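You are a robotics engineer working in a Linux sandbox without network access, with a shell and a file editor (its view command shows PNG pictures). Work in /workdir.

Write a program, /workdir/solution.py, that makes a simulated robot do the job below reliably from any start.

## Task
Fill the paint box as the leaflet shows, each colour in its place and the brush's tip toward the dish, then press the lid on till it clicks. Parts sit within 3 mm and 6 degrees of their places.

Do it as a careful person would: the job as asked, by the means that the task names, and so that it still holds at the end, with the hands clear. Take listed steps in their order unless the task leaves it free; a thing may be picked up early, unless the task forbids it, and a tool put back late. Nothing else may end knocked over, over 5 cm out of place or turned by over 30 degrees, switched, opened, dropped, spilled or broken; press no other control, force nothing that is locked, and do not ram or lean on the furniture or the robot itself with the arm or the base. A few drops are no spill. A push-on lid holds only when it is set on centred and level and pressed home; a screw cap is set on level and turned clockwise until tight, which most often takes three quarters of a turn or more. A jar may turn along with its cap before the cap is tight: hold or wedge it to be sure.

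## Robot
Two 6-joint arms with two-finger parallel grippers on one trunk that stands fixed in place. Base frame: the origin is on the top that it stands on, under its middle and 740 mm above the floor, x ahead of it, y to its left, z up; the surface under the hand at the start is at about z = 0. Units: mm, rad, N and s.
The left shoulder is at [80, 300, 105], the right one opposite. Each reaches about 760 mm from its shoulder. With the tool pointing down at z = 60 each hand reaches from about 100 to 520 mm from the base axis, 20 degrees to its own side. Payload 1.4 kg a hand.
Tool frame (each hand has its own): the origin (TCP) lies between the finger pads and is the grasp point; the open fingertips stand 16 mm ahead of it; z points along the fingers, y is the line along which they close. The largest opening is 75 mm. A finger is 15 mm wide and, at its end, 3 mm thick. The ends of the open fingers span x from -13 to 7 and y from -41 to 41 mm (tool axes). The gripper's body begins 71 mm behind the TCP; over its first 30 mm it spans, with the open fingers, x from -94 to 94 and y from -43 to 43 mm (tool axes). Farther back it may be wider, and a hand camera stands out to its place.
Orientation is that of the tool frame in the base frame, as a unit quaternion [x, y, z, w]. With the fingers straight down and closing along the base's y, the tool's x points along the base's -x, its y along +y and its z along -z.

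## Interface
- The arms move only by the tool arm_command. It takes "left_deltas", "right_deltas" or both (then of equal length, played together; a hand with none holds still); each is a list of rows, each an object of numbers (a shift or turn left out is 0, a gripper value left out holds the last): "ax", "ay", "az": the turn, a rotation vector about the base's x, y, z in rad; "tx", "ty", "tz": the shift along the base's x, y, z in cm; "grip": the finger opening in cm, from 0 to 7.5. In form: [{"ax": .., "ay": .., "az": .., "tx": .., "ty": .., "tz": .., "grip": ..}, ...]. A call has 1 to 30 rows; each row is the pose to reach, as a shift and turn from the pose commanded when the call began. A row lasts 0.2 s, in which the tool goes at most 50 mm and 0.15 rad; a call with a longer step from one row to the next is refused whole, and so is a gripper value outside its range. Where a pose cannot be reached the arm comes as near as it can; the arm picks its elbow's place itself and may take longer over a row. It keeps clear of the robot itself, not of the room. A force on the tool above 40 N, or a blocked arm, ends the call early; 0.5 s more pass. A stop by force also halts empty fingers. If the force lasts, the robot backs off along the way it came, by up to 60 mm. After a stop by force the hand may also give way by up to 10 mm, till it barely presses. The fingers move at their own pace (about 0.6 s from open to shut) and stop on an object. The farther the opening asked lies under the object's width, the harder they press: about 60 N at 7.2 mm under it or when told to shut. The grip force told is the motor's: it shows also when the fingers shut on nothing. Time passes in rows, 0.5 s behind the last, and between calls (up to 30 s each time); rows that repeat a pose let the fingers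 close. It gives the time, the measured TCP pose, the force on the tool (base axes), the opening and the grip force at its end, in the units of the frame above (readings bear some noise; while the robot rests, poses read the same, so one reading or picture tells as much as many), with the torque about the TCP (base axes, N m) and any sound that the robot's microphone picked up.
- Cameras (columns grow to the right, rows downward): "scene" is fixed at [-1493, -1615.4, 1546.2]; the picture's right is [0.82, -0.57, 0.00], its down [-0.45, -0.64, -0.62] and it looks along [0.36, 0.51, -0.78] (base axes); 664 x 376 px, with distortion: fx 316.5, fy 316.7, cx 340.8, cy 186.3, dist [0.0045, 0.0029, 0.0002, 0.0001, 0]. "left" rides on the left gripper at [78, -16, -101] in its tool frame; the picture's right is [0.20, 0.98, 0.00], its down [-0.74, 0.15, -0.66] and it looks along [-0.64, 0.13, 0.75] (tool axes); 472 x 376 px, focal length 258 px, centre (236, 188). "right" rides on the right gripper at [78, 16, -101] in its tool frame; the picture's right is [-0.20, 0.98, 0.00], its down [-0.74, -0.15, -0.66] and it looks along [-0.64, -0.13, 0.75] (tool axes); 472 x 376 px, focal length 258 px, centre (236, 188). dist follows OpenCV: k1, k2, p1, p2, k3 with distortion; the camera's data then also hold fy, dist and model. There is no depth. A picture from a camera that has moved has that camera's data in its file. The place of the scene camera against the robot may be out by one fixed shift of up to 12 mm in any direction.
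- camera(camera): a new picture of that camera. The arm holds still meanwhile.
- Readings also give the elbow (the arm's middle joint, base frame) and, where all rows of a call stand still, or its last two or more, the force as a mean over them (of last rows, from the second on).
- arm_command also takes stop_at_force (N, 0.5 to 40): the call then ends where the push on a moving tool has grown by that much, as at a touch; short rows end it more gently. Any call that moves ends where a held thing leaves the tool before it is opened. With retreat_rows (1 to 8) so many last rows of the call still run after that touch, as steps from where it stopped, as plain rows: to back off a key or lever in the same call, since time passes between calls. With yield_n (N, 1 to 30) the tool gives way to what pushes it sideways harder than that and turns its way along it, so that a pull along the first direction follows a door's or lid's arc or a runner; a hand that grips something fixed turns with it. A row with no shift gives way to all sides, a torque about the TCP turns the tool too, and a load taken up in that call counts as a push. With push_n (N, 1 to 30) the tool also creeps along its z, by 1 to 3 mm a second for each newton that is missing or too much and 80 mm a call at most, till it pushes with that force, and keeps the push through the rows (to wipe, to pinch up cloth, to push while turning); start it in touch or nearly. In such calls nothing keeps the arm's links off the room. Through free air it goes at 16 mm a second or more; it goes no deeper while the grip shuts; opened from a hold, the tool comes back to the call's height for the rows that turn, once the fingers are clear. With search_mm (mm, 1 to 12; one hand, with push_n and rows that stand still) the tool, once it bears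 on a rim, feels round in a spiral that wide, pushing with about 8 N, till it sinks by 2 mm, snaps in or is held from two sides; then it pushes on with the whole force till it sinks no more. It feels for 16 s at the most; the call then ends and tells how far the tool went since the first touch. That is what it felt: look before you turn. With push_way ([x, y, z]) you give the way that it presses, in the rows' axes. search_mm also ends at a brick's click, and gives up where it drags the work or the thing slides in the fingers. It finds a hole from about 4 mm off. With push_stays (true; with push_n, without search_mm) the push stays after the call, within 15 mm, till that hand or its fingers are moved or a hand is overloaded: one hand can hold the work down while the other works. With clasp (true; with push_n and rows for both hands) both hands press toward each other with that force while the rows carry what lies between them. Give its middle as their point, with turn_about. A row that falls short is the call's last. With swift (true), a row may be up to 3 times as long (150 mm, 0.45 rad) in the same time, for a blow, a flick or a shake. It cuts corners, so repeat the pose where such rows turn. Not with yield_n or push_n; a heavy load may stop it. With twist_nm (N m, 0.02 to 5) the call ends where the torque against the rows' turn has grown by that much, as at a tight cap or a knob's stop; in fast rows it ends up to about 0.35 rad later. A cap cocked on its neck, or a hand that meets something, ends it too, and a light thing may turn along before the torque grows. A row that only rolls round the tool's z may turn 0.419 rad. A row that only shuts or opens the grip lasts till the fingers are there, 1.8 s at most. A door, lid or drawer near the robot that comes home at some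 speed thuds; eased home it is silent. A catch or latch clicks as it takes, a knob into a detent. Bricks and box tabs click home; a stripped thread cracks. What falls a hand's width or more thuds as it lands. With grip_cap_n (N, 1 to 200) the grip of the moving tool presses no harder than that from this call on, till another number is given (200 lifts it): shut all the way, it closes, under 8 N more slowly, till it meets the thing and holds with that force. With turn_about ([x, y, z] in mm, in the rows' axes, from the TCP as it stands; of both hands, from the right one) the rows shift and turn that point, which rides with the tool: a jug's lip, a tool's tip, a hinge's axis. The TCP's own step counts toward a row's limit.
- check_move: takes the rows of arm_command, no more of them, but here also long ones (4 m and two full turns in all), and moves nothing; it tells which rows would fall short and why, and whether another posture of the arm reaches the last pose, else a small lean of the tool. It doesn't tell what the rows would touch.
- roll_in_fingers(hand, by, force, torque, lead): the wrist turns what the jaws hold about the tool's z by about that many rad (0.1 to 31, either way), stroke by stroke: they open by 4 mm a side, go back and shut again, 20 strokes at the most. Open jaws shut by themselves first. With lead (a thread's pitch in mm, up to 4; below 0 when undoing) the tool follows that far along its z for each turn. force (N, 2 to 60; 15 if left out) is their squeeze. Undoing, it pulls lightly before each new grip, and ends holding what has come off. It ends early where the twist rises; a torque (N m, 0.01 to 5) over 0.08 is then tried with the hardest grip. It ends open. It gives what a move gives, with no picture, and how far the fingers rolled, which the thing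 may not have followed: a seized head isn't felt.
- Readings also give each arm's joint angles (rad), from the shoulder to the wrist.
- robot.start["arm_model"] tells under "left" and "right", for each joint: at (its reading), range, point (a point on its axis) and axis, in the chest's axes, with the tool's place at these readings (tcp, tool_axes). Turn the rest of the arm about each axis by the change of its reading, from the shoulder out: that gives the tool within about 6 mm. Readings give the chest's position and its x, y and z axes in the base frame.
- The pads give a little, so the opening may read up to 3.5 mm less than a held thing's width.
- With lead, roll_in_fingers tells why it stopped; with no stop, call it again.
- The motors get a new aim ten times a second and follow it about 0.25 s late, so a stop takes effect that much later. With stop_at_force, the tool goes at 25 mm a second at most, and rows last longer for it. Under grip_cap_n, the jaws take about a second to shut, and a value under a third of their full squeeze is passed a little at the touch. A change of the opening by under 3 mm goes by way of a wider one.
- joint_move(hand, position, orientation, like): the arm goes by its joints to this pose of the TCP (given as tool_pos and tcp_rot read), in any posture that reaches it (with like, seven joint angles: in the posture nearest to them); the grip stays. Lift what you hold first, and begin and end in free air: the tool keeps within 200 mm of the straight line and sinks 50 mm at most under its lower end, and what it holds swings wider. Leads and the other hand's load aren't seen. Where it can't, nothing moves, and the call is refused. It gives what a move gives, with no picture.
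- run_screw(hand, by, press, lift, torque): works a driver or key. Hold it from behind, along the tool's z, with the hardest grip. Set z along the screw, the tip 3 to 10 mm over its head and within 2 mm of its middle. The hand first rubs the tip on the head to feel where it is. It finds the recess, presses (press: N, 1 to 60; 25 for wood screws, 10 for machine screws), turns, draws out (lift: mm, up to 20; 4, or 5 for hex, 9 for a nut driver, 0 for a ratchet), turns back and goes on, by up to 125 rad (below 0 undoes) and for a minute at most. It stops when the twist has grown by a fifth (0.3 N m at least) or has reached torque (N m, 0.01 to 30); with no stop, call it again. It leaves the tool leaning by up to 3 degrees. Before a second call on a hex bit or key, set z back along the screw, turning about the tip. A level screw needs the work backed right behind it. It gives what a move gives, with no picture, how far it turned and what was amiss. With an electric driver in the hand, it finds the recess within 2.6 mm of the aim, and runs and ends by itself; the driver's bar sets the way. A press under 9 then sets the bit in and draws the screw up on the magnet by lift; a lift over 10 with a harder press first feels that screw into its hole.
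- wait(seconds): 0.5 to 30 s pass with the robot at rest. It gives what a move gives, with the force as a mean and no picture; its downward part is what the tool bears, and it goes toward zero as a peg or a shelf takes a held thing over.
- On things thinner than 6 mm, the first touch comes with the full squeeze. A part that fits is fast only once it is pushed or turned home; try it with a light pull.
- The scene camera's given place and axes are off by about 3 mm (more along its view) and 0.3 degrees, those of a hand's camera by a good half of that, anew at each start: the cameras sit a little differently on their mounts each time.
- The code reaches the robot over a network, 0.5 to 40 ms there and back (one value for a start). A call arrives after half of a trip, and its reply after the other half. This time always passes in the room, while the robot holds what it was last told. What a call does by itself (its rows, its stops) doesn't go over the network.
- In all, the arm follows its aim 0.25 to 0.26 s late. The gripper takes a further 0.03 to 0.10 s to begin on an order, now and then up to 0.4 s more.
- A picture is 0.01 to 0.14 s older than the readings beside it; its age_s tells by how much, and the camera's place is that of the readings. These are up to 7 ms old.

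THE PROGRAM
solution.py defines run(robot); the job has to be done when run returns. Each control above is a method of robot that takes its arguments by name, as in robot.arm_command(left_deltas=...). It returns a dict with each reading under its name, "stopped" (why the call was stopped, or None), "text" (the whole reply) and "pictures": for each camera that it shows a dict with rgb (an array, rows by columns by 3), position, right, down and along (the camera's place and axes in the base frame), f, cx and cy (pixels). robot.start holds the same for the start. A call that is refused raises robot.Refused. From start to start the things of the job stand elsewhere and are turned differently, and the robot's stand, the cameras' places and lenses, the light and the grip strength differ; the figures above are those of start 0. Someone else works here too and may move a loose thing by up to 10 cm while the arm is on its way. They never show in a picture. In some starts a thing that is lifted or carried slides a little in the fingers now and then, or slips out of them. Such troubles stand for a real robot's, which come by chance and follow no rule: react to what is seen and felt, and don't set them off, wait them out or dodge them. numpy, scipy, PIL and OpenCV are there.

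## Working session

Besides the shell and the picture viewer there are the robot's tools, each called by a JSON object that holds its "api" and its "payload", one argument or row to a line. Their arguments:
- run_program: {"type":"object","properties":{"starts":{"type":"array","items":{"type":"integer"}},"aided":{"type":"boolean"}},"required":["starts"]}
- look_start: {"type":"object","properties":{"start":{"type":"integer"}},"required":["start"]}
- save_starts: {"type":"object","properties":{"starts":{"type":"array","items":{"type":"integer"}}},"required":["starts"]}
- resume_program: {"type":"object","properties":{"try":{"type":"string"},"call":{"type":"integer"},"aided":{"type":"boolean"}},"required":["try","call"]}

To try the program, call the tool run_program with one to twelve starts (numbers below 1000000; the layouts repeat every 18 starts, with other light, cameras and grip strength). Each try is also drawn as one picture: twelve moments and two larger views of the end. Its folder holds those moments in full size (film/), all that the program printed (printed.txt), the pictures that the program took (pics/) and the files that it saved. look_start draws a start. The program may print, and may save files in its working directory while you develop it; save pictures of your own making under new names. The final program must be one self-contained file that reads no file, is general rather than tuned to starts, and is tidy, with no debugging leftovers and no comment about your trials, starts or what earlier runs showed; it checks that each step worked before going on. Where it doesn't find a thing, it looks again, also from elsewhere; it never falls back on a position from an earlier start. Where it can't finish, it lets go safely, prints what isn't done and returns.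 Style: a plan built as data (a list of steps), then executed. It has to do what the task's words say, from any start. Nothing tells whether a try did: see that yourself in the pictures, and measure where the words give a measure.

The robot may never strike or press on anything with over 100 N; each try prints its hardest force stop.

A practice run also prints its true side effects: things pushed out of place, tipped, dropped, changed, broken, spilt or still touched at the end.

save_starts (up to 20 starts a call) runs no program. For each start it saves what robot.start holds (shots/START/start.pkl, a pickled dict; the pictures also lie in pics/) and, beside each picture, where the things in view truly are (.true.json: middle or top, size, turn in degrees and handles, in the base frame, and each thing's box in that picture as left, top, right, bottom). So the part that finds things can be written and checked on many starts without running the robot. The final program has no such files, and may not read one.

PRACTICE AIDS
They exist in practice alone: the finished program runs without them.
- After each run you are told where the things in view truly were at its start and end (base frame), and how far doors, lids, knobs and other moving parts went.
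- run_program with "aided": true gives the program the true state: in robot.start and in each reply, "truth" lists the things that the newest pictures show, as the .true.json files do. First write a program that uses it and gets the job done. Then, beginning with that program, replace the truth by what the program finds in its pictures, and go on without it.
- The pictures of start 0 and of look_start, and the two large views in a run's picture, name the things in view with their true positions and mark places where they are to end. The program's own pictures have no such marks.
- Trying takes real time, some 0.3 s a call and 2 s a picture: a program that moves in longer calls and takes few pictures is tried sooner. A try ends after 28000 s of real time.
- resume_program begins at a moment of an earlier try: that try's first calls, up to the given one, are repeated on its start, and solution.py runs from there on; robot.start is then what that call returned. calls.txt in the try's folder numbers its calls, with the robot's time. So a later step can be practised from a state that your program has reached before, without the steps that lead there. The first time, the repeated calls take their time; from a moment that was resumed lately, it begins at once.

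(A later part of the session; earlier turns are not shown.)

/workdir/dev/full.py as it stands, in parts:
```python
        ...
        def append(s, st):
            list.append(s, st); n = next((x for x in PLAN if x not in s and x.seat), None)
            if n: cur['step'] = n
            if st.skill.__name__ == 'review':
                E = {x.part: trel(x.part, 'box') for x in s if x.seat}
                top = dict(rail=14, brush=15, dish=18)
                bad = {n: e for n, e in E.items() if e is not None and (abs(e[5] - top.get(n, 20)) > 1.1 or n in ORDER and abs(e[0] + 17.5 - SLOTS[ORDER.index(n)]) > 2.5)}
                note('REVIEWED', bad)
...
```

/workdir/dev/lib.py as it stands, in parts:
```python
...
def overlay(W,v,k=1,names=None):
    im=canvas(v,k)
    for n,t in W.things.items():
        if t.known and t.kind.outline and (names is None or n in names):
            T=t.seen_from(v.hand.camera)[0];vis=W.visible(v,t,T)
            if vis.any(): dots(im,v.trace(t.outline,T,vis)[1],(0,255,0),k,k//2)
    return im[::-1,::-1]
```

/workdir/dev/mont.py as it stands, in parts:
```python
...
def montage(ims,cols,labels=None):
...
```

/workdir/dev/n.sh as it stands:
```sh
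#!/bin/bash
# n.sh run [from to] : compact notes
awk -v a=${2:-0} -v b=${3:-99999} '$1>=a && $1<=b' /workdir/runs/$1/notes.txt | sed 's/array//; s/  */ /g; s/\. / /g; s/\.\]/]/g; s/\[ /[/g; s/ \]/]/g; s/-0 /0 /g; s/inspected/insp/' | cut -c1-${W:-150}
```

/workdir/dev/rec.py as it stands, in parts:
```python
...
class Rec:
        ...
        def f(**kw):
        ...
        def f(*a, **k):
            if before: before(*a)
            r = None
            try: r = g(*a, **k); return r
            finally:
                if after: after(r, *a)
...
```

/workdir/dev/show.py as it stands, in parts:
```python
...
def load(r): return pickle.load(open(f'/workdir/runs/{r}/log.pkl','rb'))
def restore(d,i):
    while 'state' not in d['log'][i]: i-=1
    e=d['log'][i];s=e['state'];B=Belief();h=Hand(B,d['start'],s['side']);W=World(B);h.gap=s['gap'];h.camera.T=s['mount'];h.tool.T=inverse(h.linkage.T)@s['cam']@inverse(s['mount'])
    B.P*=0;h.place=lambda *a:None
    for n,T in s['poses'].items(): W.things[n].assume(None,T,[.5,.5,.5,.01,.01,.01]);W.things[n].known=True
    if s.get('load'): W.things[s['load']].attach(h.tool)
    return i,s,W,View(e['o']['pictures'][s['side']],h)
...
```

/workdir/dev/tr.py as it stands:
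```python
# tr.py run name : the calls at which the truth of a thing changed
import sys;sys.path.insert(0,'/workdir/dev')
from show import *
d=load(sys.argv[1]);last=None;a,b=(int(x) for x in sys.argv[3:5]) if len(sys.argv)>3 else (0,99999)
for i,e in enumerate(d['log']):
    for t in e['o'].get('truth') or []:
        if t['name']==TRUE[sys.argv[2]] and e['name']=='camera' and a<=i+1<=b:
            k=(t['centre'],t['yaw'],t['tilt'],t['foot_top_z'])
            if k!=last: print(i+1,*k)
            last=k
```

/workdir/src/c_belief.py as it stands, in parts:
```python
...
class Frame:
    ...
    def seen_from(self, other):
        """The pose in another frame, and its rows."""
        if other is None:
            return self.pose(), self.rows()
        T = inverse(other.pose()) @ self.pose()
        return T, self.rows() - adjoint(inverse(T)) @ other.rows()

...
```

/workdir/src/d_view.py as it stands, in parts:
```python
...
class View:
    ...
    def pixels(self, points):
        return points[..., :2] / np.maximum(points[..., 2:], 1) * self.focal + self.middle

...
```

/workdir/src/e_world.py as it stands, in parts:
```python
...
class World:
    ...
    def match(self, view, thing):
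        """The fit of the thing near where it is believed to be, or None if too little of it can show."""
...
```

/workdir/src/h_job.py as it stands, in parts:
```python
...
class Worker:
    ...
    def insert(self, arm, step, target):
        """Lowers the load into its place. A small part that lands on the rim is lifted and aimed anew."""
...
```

```bash
cd /workdir && python3 dev/tr.py 020_start14 brown 660 850; python3 dev/tr.py 020_start13 red 250; dev/n.sh 020_start13 | grep -v "aimed" | awk '/pick brush/{p=1} p' | head -14;  dev/n.sh 020_start7 | awk '/pick brush/{p=1} p' | head -14
```

```text
663 [310.0, -16.0, 21.0] 90.0 2 [15.0, 27.0]
667 [309.0, -17.0, 14.0] 90.0 1 [9.0, 20.0]
671 [309.0, -18.0, 15.0] 90.0 0 [9.0, 20.0]
705 [309.0, -15.0, 17.0] 91.0 23 [9.0, 25.0]
715 [309.0, -15.0, 17.0] 91.0 23 [8.0, 25.0]
719 [309.0, -15.0, 17.0] 91.0 23 [9.0, 25.0]
769 [310.0, -15.0, 17.0] 90.0 23 [9.0, 25.0]
821 [309.0, -15.0, 17.0] 90.0 22 [9.0, 25.0]
924 pick brush left direct cost 2.7 grasp 0.7 9 25.0 [404 399 9]
953 down B-B [1 0.5 3.6 -0.3 0.2 0.1] F 9.4 [-28.7 -15.3 9 0 0 19]
961 insp BRB (inf, ([-0.2, 0.9, 4.6, 0 , 0.1, -1.2])) [-30.6 -14.7 6 0 0 15]
961 SETBACK the brush does not lie flat in its place
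968 pick brush left direct cost 4.0 grasp 0.0 9 14.0 [235 209 11]
971 SETBACK the brush is not where it was
973 searching brush
986 search brush True [223 248 10] [249.0, 203.0, 11.0]
991 pick brush left direct cost 7.4 grasp 0.7 9 14.0 [223 248 10]
996 SETBACK the brush is not where it was
998 searching brush
1010 search brush True [225 242 15] [249.0, 203.0, 11.0]
1015 pick brush left direct cost 8.0 grasp 1.5 9 14.0 [225 242 15]
1083 down B-B [-1.6 -2.1 16.6 -6.3 3.1 0.2] F 15.6 [-30.1 -14.3 6 0 1 15]
689 pick brush left direct cost 1.9 grasp 0.0 9 25.0 [421 446 9]
735 aimed B-b [-2.4 0.7 6.9 0.4 0.6 0]
737 down B-b [-0.9 -0.1 3.1 -0.2 -0.6 0] F 7.2 [-73.3 -15.7 8 0 11 20]
745 insp BRB (inf, ([-1.7, -1.7, -1.8, 0 , 0.6, -0.1])) [-73.3 -14.7 6 0 2 21]
745 SETBACK the brush does not lie flat in its place
752 pick brush left direct cost 15.5 grasp 0.0 9 21.0 [212 197 5]
755 SETBACK the brush is not where it was
757 searching brush
761 search brush True [256 199 8] [257.0, 199.0, 13.0]
764 pick brush left RELAY cost 0.9 grasp 0.0 9 16.0 [256 199 8]
767 SETBACK the brush is not where it was
769 searching brush
777 search brush True [254 197 11] [257.0, 199.0, 13.0]
780 pick brush left RELAY cost 2.1 grasp 0.7 9 16.0 [254 197 11]Traceback (most recent call last):
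  File "/workdir/dev/tr.py", line 4, in <module>
    d=load(sys.argv[1]);last=None;a,b=(int(x) for x in sys.argv[3:5]) if len(sys.argv)>3 else (0,99999)
                                  ^^^
ValueError: not enough values to unpack (expected 2, got 1)
```

```bash
cd /workdir && cat > dev/crop.py <<'E'
# crop.py name run idx... : crops around a thing's believed place; env S = half size px, K = scale
import sys;sys.path.insert(0,'/workdir/dev')
from show import *
n=sys.argv[1];k=int(os.environ.get('K',2));S=int(os.environ.get('S',120));ims=[];lab=[]
for a in sys.argv[2:]:
    if '_' in a: d=load(a);continue
    i,s,W,v=restore(d,int(a)-1);t=W.things[n];im=overlay(W,v,k,[] if os.environ.get('RAW') else [n])[::-1,::-1]
    c=np.clip(v.pixels(t.seen_from(v.hand.camera)[0][:3,3]),S,(472-S,376-S)).astype(int)*k
    ims.append(im[c[1]-S*k:c[1]+S*k,c[0]-S*k:c[0]+S*k][::-1,::-1]);f=W.match(v,t);lab.append(f"{i+1} {s['seen'].get(n)} "+(f"{f.share:.2f} {f.extent:.2f}" if f else ''))
cv2.imwrite('/tmp/a.png',montage(ims,min(len(ims),1950//ims[0].shape[1]),lab))
E
S=150 K=2 python3 dev/crop.py brush 020_start13 957 961 020_start14 773 020_start7 692 694 735
```

```text
(no output)
```

View /tmp/a.png

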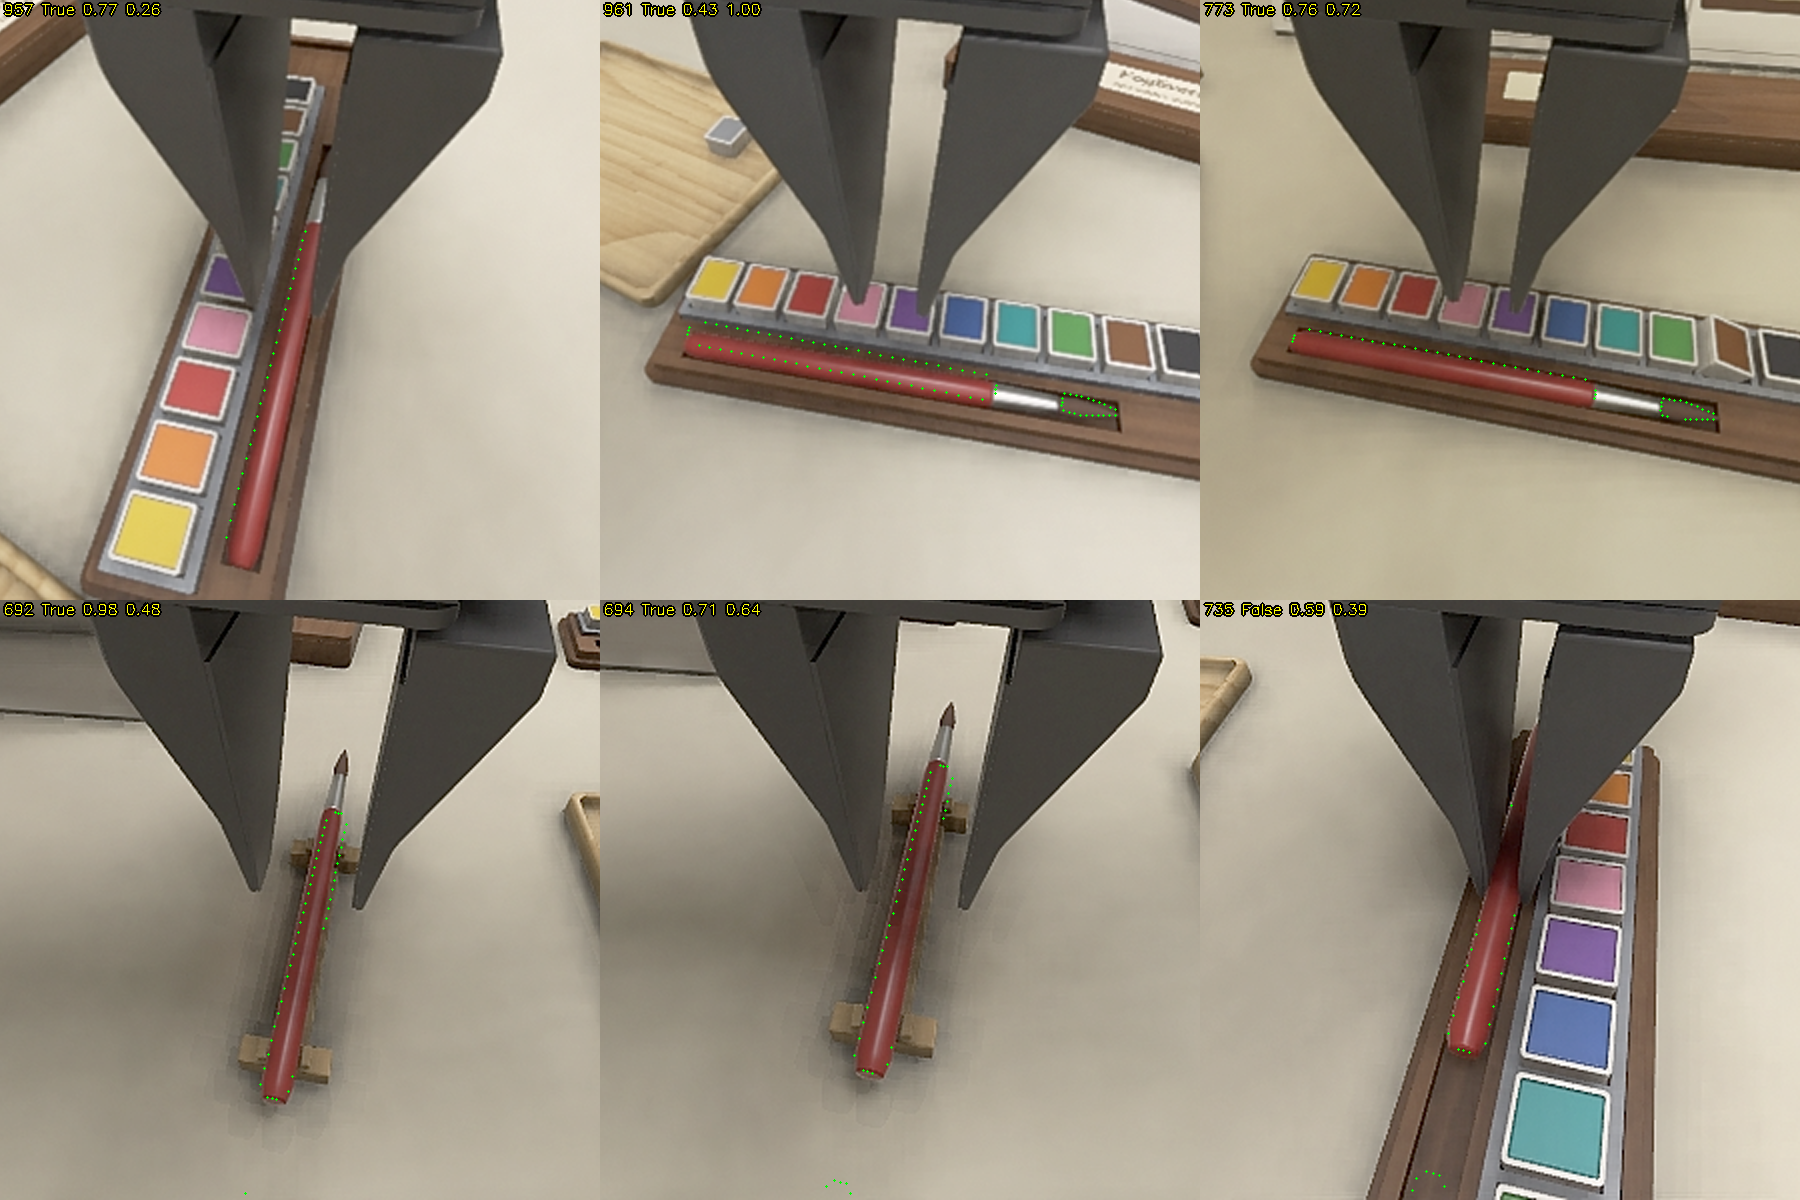

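```bash
cd /workdir && wc -l src/*.py && cat src/a_geometry.py src/b_shapes.py
```

```text
   99 src/a_geometry.py
  120 src/b_shapes.py
  195 src/c_belief.py
  196 src/d_view.py
  269 src/e_world.py
  226 src/f_arm.py
  264 src/g_planner.py
  354 src/h_job.py
   42 src/i_plan.py
 1765 total
import itertools
from collections import Counter, defaultdict
from contextlib import suppress
from dataclasses import dataclass, replace
from functools import cache, cached_property

import cv2
import numpy as np
from scipy.linalg import block_diag
from scipy.spatial.transform import Rotation

# ---------------------------------------------------------------- geometry (mm, rad)

X, Y, Z = np.eye(3)
DOWN = np.diag([-1.0, 1.0, -1.0])
AREA = np.array([(-20, -520), (720, 780)])  # the corners of the part of the table that is searched


def norm(v):
    return np.linalg.norm(v, axis=-1)


def unit(v):
    return v / np.maximum(norm(v), 1e-9)[..., None]


def rot(vector):
    return cv2.Rodrigues(np.asarray(vector, float))[0]


def rotvec(matrix):
    return Rotation.from_matrix(matrix).as_rotvec()


def pose(place=(0, 0, 0), axes=np.eye(3)):
    T = np.eye(4)
    T[:3, :3], T[:3, 3] = axes, place
    return T


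def flat(x, y, z=0.0, yaw=0.0):
    return pose((x, y, z), rot(Z * yaw))


def inverse(T):
    return pose(-T[:3, :3].T @ T[:3, 3], T[:3, :3].T)


def carry(T, points):
    return np.asarray(points, float) @ T[:3, :3].T + T[:3, 3]


def nudged(T, step):
    """T after a small shift and turn (six numbers) in its own frame."""
    return T @ pose(step[:3], rot(step[3:]))


def offset(T, other):
    """The step for which nudged(T, step) is other."""
    D = inverse(T) @ other
    return np.r_[D[:3, 3], rotvec(D[:3, :3])]


def adjoint(T):
    """Turns a step in the frame T into the same step in the frame that T is given in."""
    R = T[:3, :3]
    return np.block([[R, np.cross(T[:3, 3], R.T).T], [np.zeros((3, 3)), R]])


def yaw_of(T):
    return np.arctan2(T[1, 0] - T[0, 1], T[0, 0] + T[1, 1])


def tilt_of(T):
    return np.arccos(np.clip(T[2, 2], -1, 1))


def wrap(angle, period=2 * np.pi):
    return (angle + period / 2) % period - period / 2


def off_line(points, a, b):
    """How far the points lie from the line between a and b."""
    return norm(points - a - np.outer(np.clip((points - a) @ unit(b - a), 0, norm(b - a)), unit(b - a)))


def off_block(points, half):
    """How far the points lie outside a block round the origin with these half sides; below 0 inside it."""
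    beyond = abs(points) - half
    return norm(np.maximum(beyond, 0)) + np.minimum(beyond.max(-1), 0)


def grid(*ranges):
    return np.array(list(itertools.product(*ranges)), float)


def swung(a, b):
    """The turn about the origin that takes the direction a to the direction b."""
    return pose(axes=rot(np.cross(unit(a), unit(b))))
# ---------------------------------------------------------------- what the things look like

# Colours as they appear where the table reads (180, 180, 180).
PAINTS = dict(yellow=(205, 182, 55), orange=(195, 112, 52), red=(160, 50, 52), pink=(198, 133, 178),
              purple=(98, 68, 155), blue=(50, 79, 162), teal=(46, 129, 147), green=(68, 124, 72),
              brown=(94, 65, 50), black=(40, 41, 46), grey=(112, 119, 135))
COLOURS = dict(PAINTS, pine=(140, 121, 95), table=(150, 150, 150), shade=(100, 99, 98))
GLARES = (0, 16, 36)  # white that a glossy surface may add


class Outline:
    """Points along a thing's edges.

    An edge is (start, end, the side that is brighter, the side from which it shows or zero).
    With a radius, the edges are those of a rod along x and turn to face the eye.
    """

    def __init__(self, edges, channel="grey", step=2.0, radius=0.0):
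        counts = [int(min(norm(b - a) / step, 12 + norm(b - a) / 8)) + 2 for a, b, _, _ in edges]
        a, b, self.bright, self.shows = (np.repeat(column, counts, 0) for column in zip(*edges))
        self.points = a + (b - a) * np.concatenate([np.linspace(0, 1, n) for n in counts])[:, None]
        self.along, self.channel, self.radius = unit(b - a), channel, radius
        self.at_once = len(self.points) - self.shows.any(1).sum() / 2

    def facing(self, eye):
        """The outline's frame in the thing's, for an eye at that place."""
        if not self.radius:
            return np.eye(4)
        axis = Z * self.radius
        return pose(axis, rot(X * np.arctan2(-eye[1], eye[2] - self.radius))) @ pose(-axis)


def edge(a, b, bright, shows=0 * Z, trim=0.0):
    a, b = np.array(a, float), np.array(b, float)
    return a + unit(b - a) * trim, b - unit(b - a) * trim, bright, shows


def border(x0, x1, y0, y1, z, bright, shows, trim=1.5):
    """A level rectangle's edges. bright and shows: 1 for the outside, -1 for the inside."""
    sides = ((x0, y0, x1, y0, -Y), (x0, y1, x1, y1, Y), (x0, y0, x0, y1, -X), (x1, y0, x1, y1, X))
    return [edge((a, b, z), (c, d, z), out * bright, out * shows, trim) for a, b, c, d, out in sides]


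def rim(x, y, z, bright, shows, trim=1.5):
    return border(-x, x, -y, y, z, bright, shows, trim)


def dark_block(x, y, z, trim):
    return rim(x, y, 0, 1, 1, trim) + rim(x, y, z, 1, -1, trim)


def recess(x0, x1, y0, y1, top, floor):
    return border(x0, x1, y0, y1, top, 1, 0, 2) + border(x0, x1, y0, y1, floor, -1, -1, 3.5)


def fingers(gap):
    """The outline of the fingers in the tool frame."""
    edges = []
    for side in (1, -1):
        corners = [(7, 22, -52), (7, 6.7, -14.5), (7, 1.5, 14.5), (7, 0, 14.5), (-7, 0, 14.5), (-27, 0, -15)]
        shoulder, knee, nail, tip, heel, back = (corners + Y * gap / 2) * (1, side, 1)
        edges += [edge(shoulder, knee, Y * side, trim=2), edge(knee, nail, Y * side, trim=2)]
        if gap > 30:
            edges += [edge(tip, heel, -Y * side, trim=2), edge(heel, back, -Y * side, trim=2)]
    return Outline(edges)


def patch(x, y, z, step):
    """Points that fill a level rectangle with these half sides."""
    return grid(np.linspace(-x, x, int(2 * x / step) + 2), np.linspace(-y, y, int(2 * y / step) + 2), [z])


def ring(x, y, z, step):
    points = patch(x, y, z, step)
    return points[(abs(points[:, 0]) == x) | (abs(points[:, 1]) == y)]


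@dataclass(eq=False)
class Kind:
    """A kind of thing. Its origin is in the middle of its underside."""
    size: tuple
    outline: Outline
    marks: tuple = ()  # a colour, points that have it, points that lack it
    period: float = np.pi  # the turn after which it looks the same
    blur: tuple = (0.12, 0.4, 0.002)  # what a fit is off by: across the view, along it, in turn
    held: Outline = None  # what still shows in the shade of the fingers


SLOTS = 19.0 * (np.arange(10) - 4.5)
SHEET = pose((0, -96, 0), rot(X * np.radians(60)))

BOX = Kind((242, 56, 10.8),
           Outline(dark_block(121, 28, 6.2, 6) + rim(117.95, 24.66, 10.8, -1, 1, 5)
                   + recess(-114.8, 79.65, -5.9, 20.9, 10.8, 6.8) + recess(83.4, 114.3, -20.5, 20.5, 10.8, 6.8)
                   + recess(-107, 46.8, -20.6, -9.8, 10.8, 6.8)),
           ("brown", np.r_[ring(117, 24, 9, 10), patch(12, 7, 9, 7) + (64, -15, 0)], ring(127, 34, 9, 15)), 2 * np.pi)
LID = Kind((242, 56, 20.5), Outline(dark_block(121, 28, 20.2, 6) + rim(45.3, 13.4, 20.8, -1, 0)),
           ("brown", ring(115, 22, 20, 15), np.r_[ring(129, 38, 20, 30), patch(38, 7, 20, 8)]))
RAIL = Kind((193, 26, 8),
            Outline(sum((recess(x - 8.35, x + 8.35, -9.8, 9.8, 8, 4) for x in SLOTS), [])
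                    + rim(96.5, 13, 8, -1, 1) + rim(96.5, 13, 0, 1, 1)),
            ("steel", patch(91, 8, 8, 12), ring(103, 20, 8, 12)))
PAN = Kind((16, 19, 11), Outline(rim(6.9, 8.4, 10.8, 1, 0, 1.2) + rim(8.1, 9.6, 11, -1, 0), "white", 1.5),
           blur=(0.1, 3.0, 0.01), held=Outline(rim(6.8, 8.3, 10.8, 1, 1, 2) + 2 * rim(8, 9.5, 0.9, -1, 1, 2), "white", 1))
DISH = Kind((30, 40, 12), Outline(rim(14.75, 19.7, 11.5, -1, 0, 3), "white"),
            ("china", ring(12, 17, 12, 6), ring(19, 24, 12, 6)), blur=(0.2, 3.0, 0.01),
            held=Outline(2 * rim(15, 20, 1.3, -1, 1, 3), "white", 1))
BRUSH = Kind((152, 9, 9),
             Outline([edge((a, r * side, 4.5), (b, s * side, 4.5), Y * side) for side in (1, -1) for a, r, b, s in
                      ((-72, 4.1, 30, 4.1), (56.5, 2.7, 62, 3.0), (64, 2.8, 73, 0.9))]
                     + [edge((x, -1.2, z), (x, 1.2, z), X * side) for x, z, side in
                        ((-77.3, 4.5, -1), (33.5, 7.5, 1), (55.3, 7, -1))] * 3, "white", radius=4.5),
             ("red", patch(51, 1, 13, 6) - 22 * X, ring(62, 11, 13, 8) - 22 * X), 2 * np.pi, (0.3, 2.0, 0.01))
TRAY = Kind((175, 135, 11), Outline(dark_block(87.5, 67.5, 9, 10), "cool"),
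            ("pine", ring(78, 58, 8, 15), ring(95, 75, 8, 15)), blur=(0.8, 3.0, 0.02))
REST = Kind((88, 28, 12), None)
LEAFLET = Kind((420, 193, 265), None,  # known by the three brown lids in its lowest row
               ("brown", carry(SHEET, grid(np.add.outer((-185, -105, -52, 28, 81, 165), (0, 11, 22)).flat, [52], [0])),
                carry(SHEET, np.r_[grid((-203, -67, 67, 125, 145, 203), [52], [0]), grid(range(-180, 60, 30), [84], [0]),
                                   grid(range(-50, 190, 30), [18], [0])])), 2 * np.pi)
```

```bash
cd /workdir && cat src/c_belief.py src/d_view.py
```

```text
# ---------------------------------------------------------------- where things are believed to be


class Belief:
    """A Kalman filter over the arms' errors and all poses. Each node keeps its own estimate."""

    def __init__(self):
        self.P, self.nodes = np.zeros((0, 0)), []

    def add(self, node, sigmas):
        self.P = block_diag(self.P, np.diag(np.square(sigmas)))
        self.nodes.append(node)
        return slice(len(self.P) - len(sigmas), len(self.P))

    def loosen(self, node, sigmas, keep=1.0):
        """Adds doubt to a node, of whose old doubt only the share keep stays."""
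        self.P[node.at] *= np.reshape(keep, (-1, 1))
        self.P[:, node.at] *= keep
        self.P[node.at, node.at] += np.diag(np.square(sigmas))

    def recast(self, node, rows):
        """The node's error is from now on this mix of the errors so far."""
        self.P[node.at] = rows @ self.P
        self.P[:, node.at] = self.P @ rows.T

    def surprise(self, rows, misses):
        return misses @ np.linalg.solve(rows @ self.P @ rows.T + np.eye(len(misses)), misses)

    def absorb(self, measure, rounds=2):
        """measure() gives rows and misses, both in units of their noise."""
        moved = np.zeros(len(self.P))
        for _ in range(rounds):
            rows, misses = measure()
            spread = rows @ self.P
            gain = np.linalg.solve(spread @ rows.T + np.eye(len(misses)), spread).T
            step = gain @ (misses + rows @ moved) - moved
            moved += step
            for node in self.nodes:
                node.shift(step[node.at])
        self.P -= gain @ spread
        self.P = (self.P + self.P.T) / 2


class Frame:
    """An estimated pose T in a parent frame, or in the base frame."""

    def __init__(self, belief, parent, T, sigmas):
        self.belief, self.parent, self.T = belief, parent, T
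        self.at = belief.add(self, sigmas)

    def shift(self, step):
        self.T = nudged(self.T, step)

    def pose(self):
        return self.parent.pose() @ self.T if self.parent else self.T

    def rows(self):
        """How the pose depends on all the errors."""
        if self.parent:
            rows = adjoint(inverse(self.T)) @ self.parent.rows()
        else:
            rows = np.zeros((6, len(self.belief.P)))
        rows[:, self.at] = np.eye(6)
        return rows

    def seen_from(self, other):
        """The pose in another frame, and its rows."""
        if other is None:
            return self.pose(), self.rows()
        T = inverse(other.pose()) @ self.pose()
        return T, self.rows() - adjoint(inverse(T)) @ other.rows()

    def attach(self, parent):
        self.T, rows = self.seen_from(parent)
        self.parent = parent
        self.belief.recast(self, rows)

    def loosen(self, sigmas, keep=1.0):
        self.belief.loosen(self, sigmas, keep)

    def assume(self, parent, T, sigmas):
        self.parent, self.T = parent, T
        self.loosen(sigmas, keep=0.0)


JOINTS = [0, 1, 3, 4, 5, 6]


class Chain:
    """An arm's kinematics, as its motors have them."""

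    def __init__(self, start, side):
        model = start["arm_model"][side]
        chest = pose(start["chest position"], np.transpose(start["chest axes"]))
        self.zero = np.array(model["at"])[JOINTS]
        self.low, self.high = np.array(model["range"])[JOINTS].T
        self.points = carry(chest, model["point"])[JOINTS]
        self.axes = unit(np.array(model["axis"])[JOINTS] @ chest[:3, :3].T)
        self.tool = chest @ pose(model["tcp"], rot(rotvec(np.transpose(model["tool_axes"]))))

    def links(self, q):
        """The tool's pose, and each joint's axis and a point on it."""
        T, axes, points = np.eye(4), np.empty((6, 3)), np.empty((6, 3))
        for i, (axis, point) in enumerate(zip(self.axes, self.points)):
            axes[i], points[i] = T[:3, :3] @ axis, carry(T, point)
            R = rot(axis * (q[i] - self.zero[i]))
            T = T @ pose(point - R @ point, R)
        return T @ self.tool, axes, points

    def reach(self, q):
        """The tool's pose, and its step (in its own frame) for a step of each joint."""
        T, axes, points = self.links(q)
        return T, np.c_[np.cross(axes, T[:3, 3] - points) @ T[:3, :3], axes @ T[:3, :3]].T

    def solve(self, T, q, margin=0.0):
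        """The joints near q that reach T and keep that margin to their limits, or None."""
        scale = np.array([1, 1, 1, 200, 200, 200])
        for _ in range(25):
            now, steps = self.reach(q)
            miss, steps = scale * offset(now, T), scale[:, None] * steps
            if norm(miss) < 0.01:
                return q
            change = np.linalg.solve(steps.T @ steps + 25 * np.eye(6), steps.T @ miss)
            q, before = np.clip(q + change / max(1, abs(change).max() / 0.5), self.low + margin, self.high - margin), q
            if abs(q - before).max() < 1e-4 * min(norm(miss), 10):
                break
        return None


class Linkage:
    """An arm's true kinematics: each joint is off by an offset, a slope, its play and its sag."""

    MIDDLE = np.array([0, 0, 1.6, 1, 1.57, 0])
    PLAY = 1e-3 * np.array([2.7, 1.0, 1.0, 2, 2, 2])
    USUAL = 1e-3 * np.array([[0] * 6, [0] * 6, [-2.5, -0.2, -0.8, -1.8, -2, -2], [0] * 6])
    DOUBT = 1e-3 * np.array([[15, 20, 25, 30, 30, 55], [15] * 6, [0.8] * 6, [0, 15, 15, 15, 15, 0]])

    def __init__(self, belief, chain):
        self.belief, self.chain, self.errors = belief, chain, self.USUAL.flatten()
        self.at = belief.add(self, self.DOUBT.ravel())
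        self.place(chain.zero, np.zeros(6))

    def causes(self, q, play):
        T, steps = self.chain.reach(q)
        lever = -T[2, :3] @ steps[:3] / 300
        return np.hstack([np.eye(6), np.diag(q - self.MIDDLE), np.diag(play), np.diag(lever)])

    def place(self, q, play):
        self.q, self.play, self.mix = q, play, self.causes(q, play)
        self.shift(0)

    def shift(self, step):
        self.errors = self.errors + step
        self.T, self.steps = self.chain.reach(self.q + self.mix @ self.errors)

    def pose(self):
        return self.T

    def rows(self):
        rows = np.zeros((6, len(self.belief.P)))
        rows[:, self.at] = self.steps @ self.mix
        return rows


class Hand:
    """The estimated frames of one hand: its tool and its camera."""

    MOUNT = pose((77.5, -16.1, -100.8), rot((-0.5996, -0.4881, 1.3036)))
    WANDER = np.array([0.8, 0.8, 0.6, 0.004, 0.004, 0.004])

    def __init__(self, belief, start, side):
        self.side, self.sign = side, 1 if side == "left" else -1
        self.chain = Chain(start, side)
        self.linkage = Linkage(belief, self.chain)
        self.tool = Frame(belief, self.linkage, np.eye(4), self.WANDER)
        mount = np.diag([1, self.sign, 1, 1]) @ self.MOUNT @ np.diag([self.sign, 1, 1, 1])
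        self.camera = Frame(belief, self.tool, mount, [1.7, 1.7, 2.5, 0.003, 0.003, 0.003])
        self.gap, self.load = start[side + "_finger_gap"], None

    def read(self, reply):
        """Takes in a reply's readings. The tool's place is read more finely than the joints."""
        q = np.array(reply[self.side + "_joint angles"])[JOINTS]
        told = pose(reply[self.side + "_tool_pos"], Rotation.from_quat(reply[self.side + "_tcp_rot"]).as_matrix())
        T, steps = self.chain.reach(q)
        weighed = steps.T / np.array([0.08, 0.08, 0.08, 8e-4, 8e-4, 8e-4]) ** 2
        q = q + np.linalg.solve(weighed @ steps + np.eye(6) / 7e-4 ** 2, weighed @ offset(T, told))
        self.gap = reply[self.side + "_finger_gap"]
        self.place(q, np.clip(self.linkage.play + (q - self.linkage.q) / Linkage.PLAY, -1, 1))

    def place(self, q, play):
        """What the linkage leaves unexplained changes as the joints move."""
        keep = np.exp(-(norm(q - self.linkage.q) + 0.005) / 0.6)
        self.linkage.place(q, play)
        self.tool.T = nudged(np.eye(4), keep * offset(np.eye(4), self.tool.T))
        self.tool.loosen(self.WANDER * np.sqrt(1 - keep ** 2), keep)
# ---------------------------------------------------------------- pictures


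def hue(rgb):
    """Colour features in which brightness counts little."""
    logs = np.log(np.asarray(rgb, np.float32) / 180 + 0.08)
    return logs - 0.7 * logs.mean(-1, keepdims=True)


def nearest(rgb, colours):
    """The index of the nearest of these colours."""
    known = hue([np.add(colour, glare) for colour in colours.values() for glare in GLARES])
    return ((known ** 2).sum(1) - 2 * hue(np.maximum(rgb, 0)) @ known.T).argmin(-1) // len(GLARES)


@dataclass
class Fit:
    T: np.ndarray  # the thing in the camera's frame
    information: np.ndarray  # how firmly the edges fix it
    pull: np.ndarray  # where the edges alone would take it, times the information
    share: float  # of the visible outline, how much lies on an edge of the picture
    extent: float  # how much of the outline is visible


class View:
    """A picture of a hand camera, with the state of the arm that took it."""

    def __init__(self, picture, hand):
        self.hand, self.joints, self.gap = hand, (hand.linkage.q, hand.linkage.play), hand.gap
        self.rgb = picture["rgb"].astype(np.float32)
        self.focal, self.middle = picture["f"], np.array([picture["cx"], picture["cy"]]) - 0.5
        red, _, blue = np.moveaxis(self.rgb + 8, 2, 0)
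        self.channels = dict(grey=self.rgb.mean(2), white=self.rgb.min(2), cool=200 * (blue / red) ** 2)
        self.gripper = self.gripper_mask()

    def gripper_mask(self):
        finger = ([(7, 0, 15), (7, 1.5, 15), (-7, 0, 15), (-7, 1.5, 15), (7, 0, -15), (7, 7, -15), (-27, 0, -15)],
                  [(7, 0, -15), (7, 7, -15), (-27, 0, -15), (8, 24, -54), (8, 24, -72), (8, 0, -72), (-60, 0, -72),
                   (-45, 0, -38), (-45, 15, -60)])
        slide = [(6, -38, -62), (6, 22, -62), (6, -38, -80), (6, 22, -80), (-50, -38, -62)]
        hulls = [(part + Y * self.gap / 2) * (1, side, 1) for part in finger for side in (1, -1)]
        hulls += [(slide + Y * self.gap / 2) * (1, self.hand.sign, 1), grid((-8, -60), (-48, 48), (-69, -110))]
        mask = np.zeros(self.rgb.shape[:2], np.uint8)
        for hull in hulls:
            corners = self.pixels(carry(inverse(self.hand.camera.T), hull))
            cv2.fillConvexPoly(mask, cv2.convexHull(corners.round().astype(np.int32)), 1)
        return cv2.dilate(mask, np.ones((5, 5), np.uint8)) > 0

    def pixels(self, points):
        return points[..., :2] / np.maximum(points[..., 2:], 1) * self.focal + self.middle

    def ground(self, pixels, z):
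        """Where these pixels lie at that height, in the base frame."""
        camera = self.hand.camera.pose()
        rays = np.insert((pixels - self.middle) / self.focal, 2, 1, -1) @ camera[:3, :3].T
        return camera[:3, 3] + rays * (z - camera[2, 3]) / np.minimum(rays[..., 2:], -1e-3)

    def shows(self, pixels, past_gripper=True):
        column, row = np.moveaxis(pixels.round().astype(int), -1, 0)
        height, width = self.gripper.shape
        inside = (column > 2) & (row > 2) & (column < width - 3) & (row < height - 3)
        return inside & ~(past_gripper & self.gripper[row * inside, column * inside])

    def overlooks(self, points):
        """Which points of the base frame lie in the picture, and not behind the hand or its load."""
        camera, load = self.hand.camera.pose(), self.hand.load
        shown = self.shows(self.pixels(carry(inverse(camera), points)))
        return shown & ~load.hides(camera[:3, 3], points) if load else shown

    @staticmethod
    def sample(image, pixels):
        return cv2.remap(image, pixels.astype(np.float32), None, cv2.INTER_CUBIC, borderMode=cv2.BORDER_REPLICATE)

    @cached_property
    def floor(self):
        return self.ground(np.dstack(np.indices(self.gripper.shape)[::-1]), PAN.size[2])

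    @cached_property
    def on_table(self):
        return ((self.floor[..., :2] > AREA[0]) & (self.floor[..., :2] < AREA[1])).all(2) & ~self.gripper

    @cached_property
    def tint(self):
        """The picture with the light divided out, by the colour of the bare table nearby."""
        logs = np.log(self.rgb + 8)
        light = logs.mean(2)
        cast = logs - light[..., None]
        warmth = cast[..., 0] - cast[..., 2]
        area = self.on_table if self.on_table.any() else ~self.gripper
        pale = area & (light >= np.percentile(light[area], 40))
        pale &= warmth <= np.percentile(warmth[pale], 60)
        bare = area & (norm(cast - np.median(cast[pale], 0)) < 0.09) & (light > np.median(light[pale]) - 0.6)
        sums = np.dstack([self.rgb, np.ones_like(light)]) * (bare[..., None] + np.float32(1e-6))
        sums = cv2.resize(sums, None, fx=1 / 8, fy=1 / 8, interpolation=cv2.INTER_AREA)
        sums = cv2.GaussianBlur(sums, (0, 0), 2) + 0.02 * cv2.GaussianBlur(sums, (0, 0), 8) + 1e-4 * sums.mean((0, 1))
        return 180 * self.rgb / (1 + cv2.resize(sums[..., :3] / sums[..., 3:], light.shape[::-1]))

    @cached_property
    def labels(self):
        return nearest(self.tint, COLOURS)

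    def colour_map(self, colour):
        """From 0 to 1: how far each pixel has that colour."""
        if colour == "china":
            return np.clip((self.tint[..., 2] - 150) / 70, 0, 1)
        if colour == "steel":
            return np.clip(self.tint[..., 2] / (self.tint[..., 0] + 1) * 10 - 10.7, 0, 1)
        return (self.labels == list(COLOURS).index(colour)).astype(np.float32)

    def blobs(self, paint):
        """The middles of all patches of that paint that are as large as a pan."""
        mask = (self.colour_map(paint) * self.on_table).astype(np.uint8)
        _, _, boxes, middles = cv2.connectedComponentsWithStats(mask)
        found = []
        for (x, y, w, h, count), middle in zip(boxes[1:], middles[1:]):
            if count > 25 and self.shows(grid((x, x + w), (y, y + h))).all():
                a, b, c = self.ground(middle + [(0, 0), (1, 0), (0, 1)], PAN.size[2])
                if 120 < count * norm(np.cross(b - a, c - a)) < 450 and count > 0.35 * w * h:
                    found.append(middle)
        return found

    def trace(self, outline, T, visible):
        """The visible outline at T: its points, their pixels and the way to their brighter side."""
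        F = outline.facing(inverse(T)[:3, 3])
        points, U = outline.points[visible], T @ F
        pixels = self.pixels(carry(U, points))
        across = unit(self.pixels(carry(U, points + outline.along[visible])) - pixels)[:, ::-1] * (1, -1)
        brighter = self.pixels(carry(U, points + outline.bright[visible])) - pixels
        return carry(F, points), pixels, across * np.sign((brighter * across).sum(1, keepdims=True))

    def slopes(self, points, T, ways):
        """How far each point's pixel goes along its way for a step of the pose T."""
        seen = carry(T, points)
        shift = (np.c_[ways, -(ways * seen[:, :2]).sum(1) / seen[:, 2]] * self.focal / seen[:, 2:]) @ T[:3, :3]
        return np.c_[shift, np.cross(points, shift)]

    def nearest_edges(self, channel, pixels, ways, reach):
        """From each pixel along its way: the place of a near rise in brightness, and its weight."""
        steps = np.arange(-reach - 1, reach + 1.01, 0.5)
        lines = pixels[:, None] + steps[:, None] * ways[:, None]
        aside = ways[:, None, ::-1] * (1, -1)
        values = sum(self.sample(self.channels[channel], lines + k * aside) for k in (-1.2, 0, 1.2)) / 3
        rise, steps = values[:, 2:] - values[:, :-2], steps[1:-1]
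        contrast = np.maximum(rise, 0) / (abs(values[:, 1:-1]) + 25)
        peaks = (rise[:, 1:-1] >= rise[:, :-2]) & (rise[:, 1:-1] > rise[:, 2:])
        merit = peaks * (np.sqrt(contrast) * np.exp(-0.8 * (steps / reach) ** 2))[:, 1:-1]
        i, k = np.arange(len(pixels)), merit.argmax(1) + 1
        a, b, c = rise[i, k - 1], rise[i, k], rise[i, k + 1]
        distance = steps[k] + 0.5 * np.clip(0.5 * (a - c) / np.minimum(a - 2 * b + c, -1e-6), -1, 1)
        return pixels + distance[:, None] * ways, np.clip((contrast[i, k] - 0.015) / 0.06, 0, 1) * merit.any(1)

    def align(self, outline, T, visible, reach, turn):
        """T, shifted by up to reach pixels and turned by up to turn so that the outline meets the most edges."""
        down, right = np.gradient(cv2.GaussianBlur(np.log(self.channels[outline.channel] + 25), (0, 0), 0.9))
        scale = ~self.gripper / (np.hypot(right, down) + 0.04)
        right, down = np.pad(right * scale, reach), np.pad(down * scale, reach)
        shifts = np.arange(-reach, reach + 1)
        middle = pose(outline.points[visible].mean(0))
        chosen = np.flatnonzero(visible)[::visible.sum() // 150 + 1]
        best = 0, T
        for angle in np.linspace(-turn, turn, 2 * int(turn / 0.02) + 1) if turn > 0.02 else [0]:
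            U = T @ middle @ flat(0, 0, 0, angle) @ inverse(middle)
            _, pixels, ways = self.trace(outline, U, chosen)
            inside = self.shows(pixels)
            (column, row), ways = pixels[inside].round().astype(int).T + reach, ways[inside]
            at = row[:, None, None] + shifts[:, None], column[:, None, None] + shifts
            merit = np.tensordot(ways[:, 0], right[at], 1) + np.tensordot(ways[:, 1], down[at], 1)
            if merit.max() > best[0]:
                seen = (U @ middle)[:3, 3]
                shift = shifts[list(np.unravel_index(merit.argmax(), merit.shape))[::-1]]
                best = merit.max(), swung(seen, seen + np.r_[shift, 0] * seen[2] / self.focal) @ U
        return best[1]

    def fit(self, outline, T, visible, expected, doubt, reaches):
        """Draws the outline from T onto the picture's edges. It is expected at a pose with that covariance.

        A seventh unknown is how far bright areas bleed into dark ones.
        """
        prior, bleed = block_diag(np.linalg.inv(doubt), 1 / 0.15 ** 2), 0.0
        for reach in reaches:
            points, pixels, ways = self.trace(outline, T, visible)
            found, strength = self.nearest_edges(outline.channel, pixels, ways, reach)
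            for width in (0.8, 0.45, 0.3):
                misses = ((found - self.pixels(carry(T, points))) * ways).sum(1) - bleed
                slopes = np.c_[self.slopes(points, T, ways), np.ones(len(points))]
                weighed = slopes.T * strength / (1 + (misses / (reach * width)) ** 2) ** 2 / 0.5 ** 2
                information, pull = weighed @ slopes, weighed @ misses
                step = np.linalg.solve(information + prior, pull + prior @ np.r_[offset(T, expected), -bleed])
                T, bleed = nudged(T, step[:6]), bleed + step[6]
        met = (abs(misses - slopes @ step) < 0.7) & (strength > 0.15)
        crosswise = abs(outline.along[visible, 1]) > 0.7
        pull -= information @ step
        through_bleed = information[:6, 6] / (information[6, 6] + prior[6, 6])
        return Fit(T, information[:6, :6] - np.outer(through_bleed, information[6, :6]),
                   pull[:6] - through_bleed * (pull[6] - prior[6, 6] * bleed),
                   min(met.mean(), (met[crosswise].sum() + 4) / (crosswise.sum() + 4)), len(points) / outline.at_once)
```

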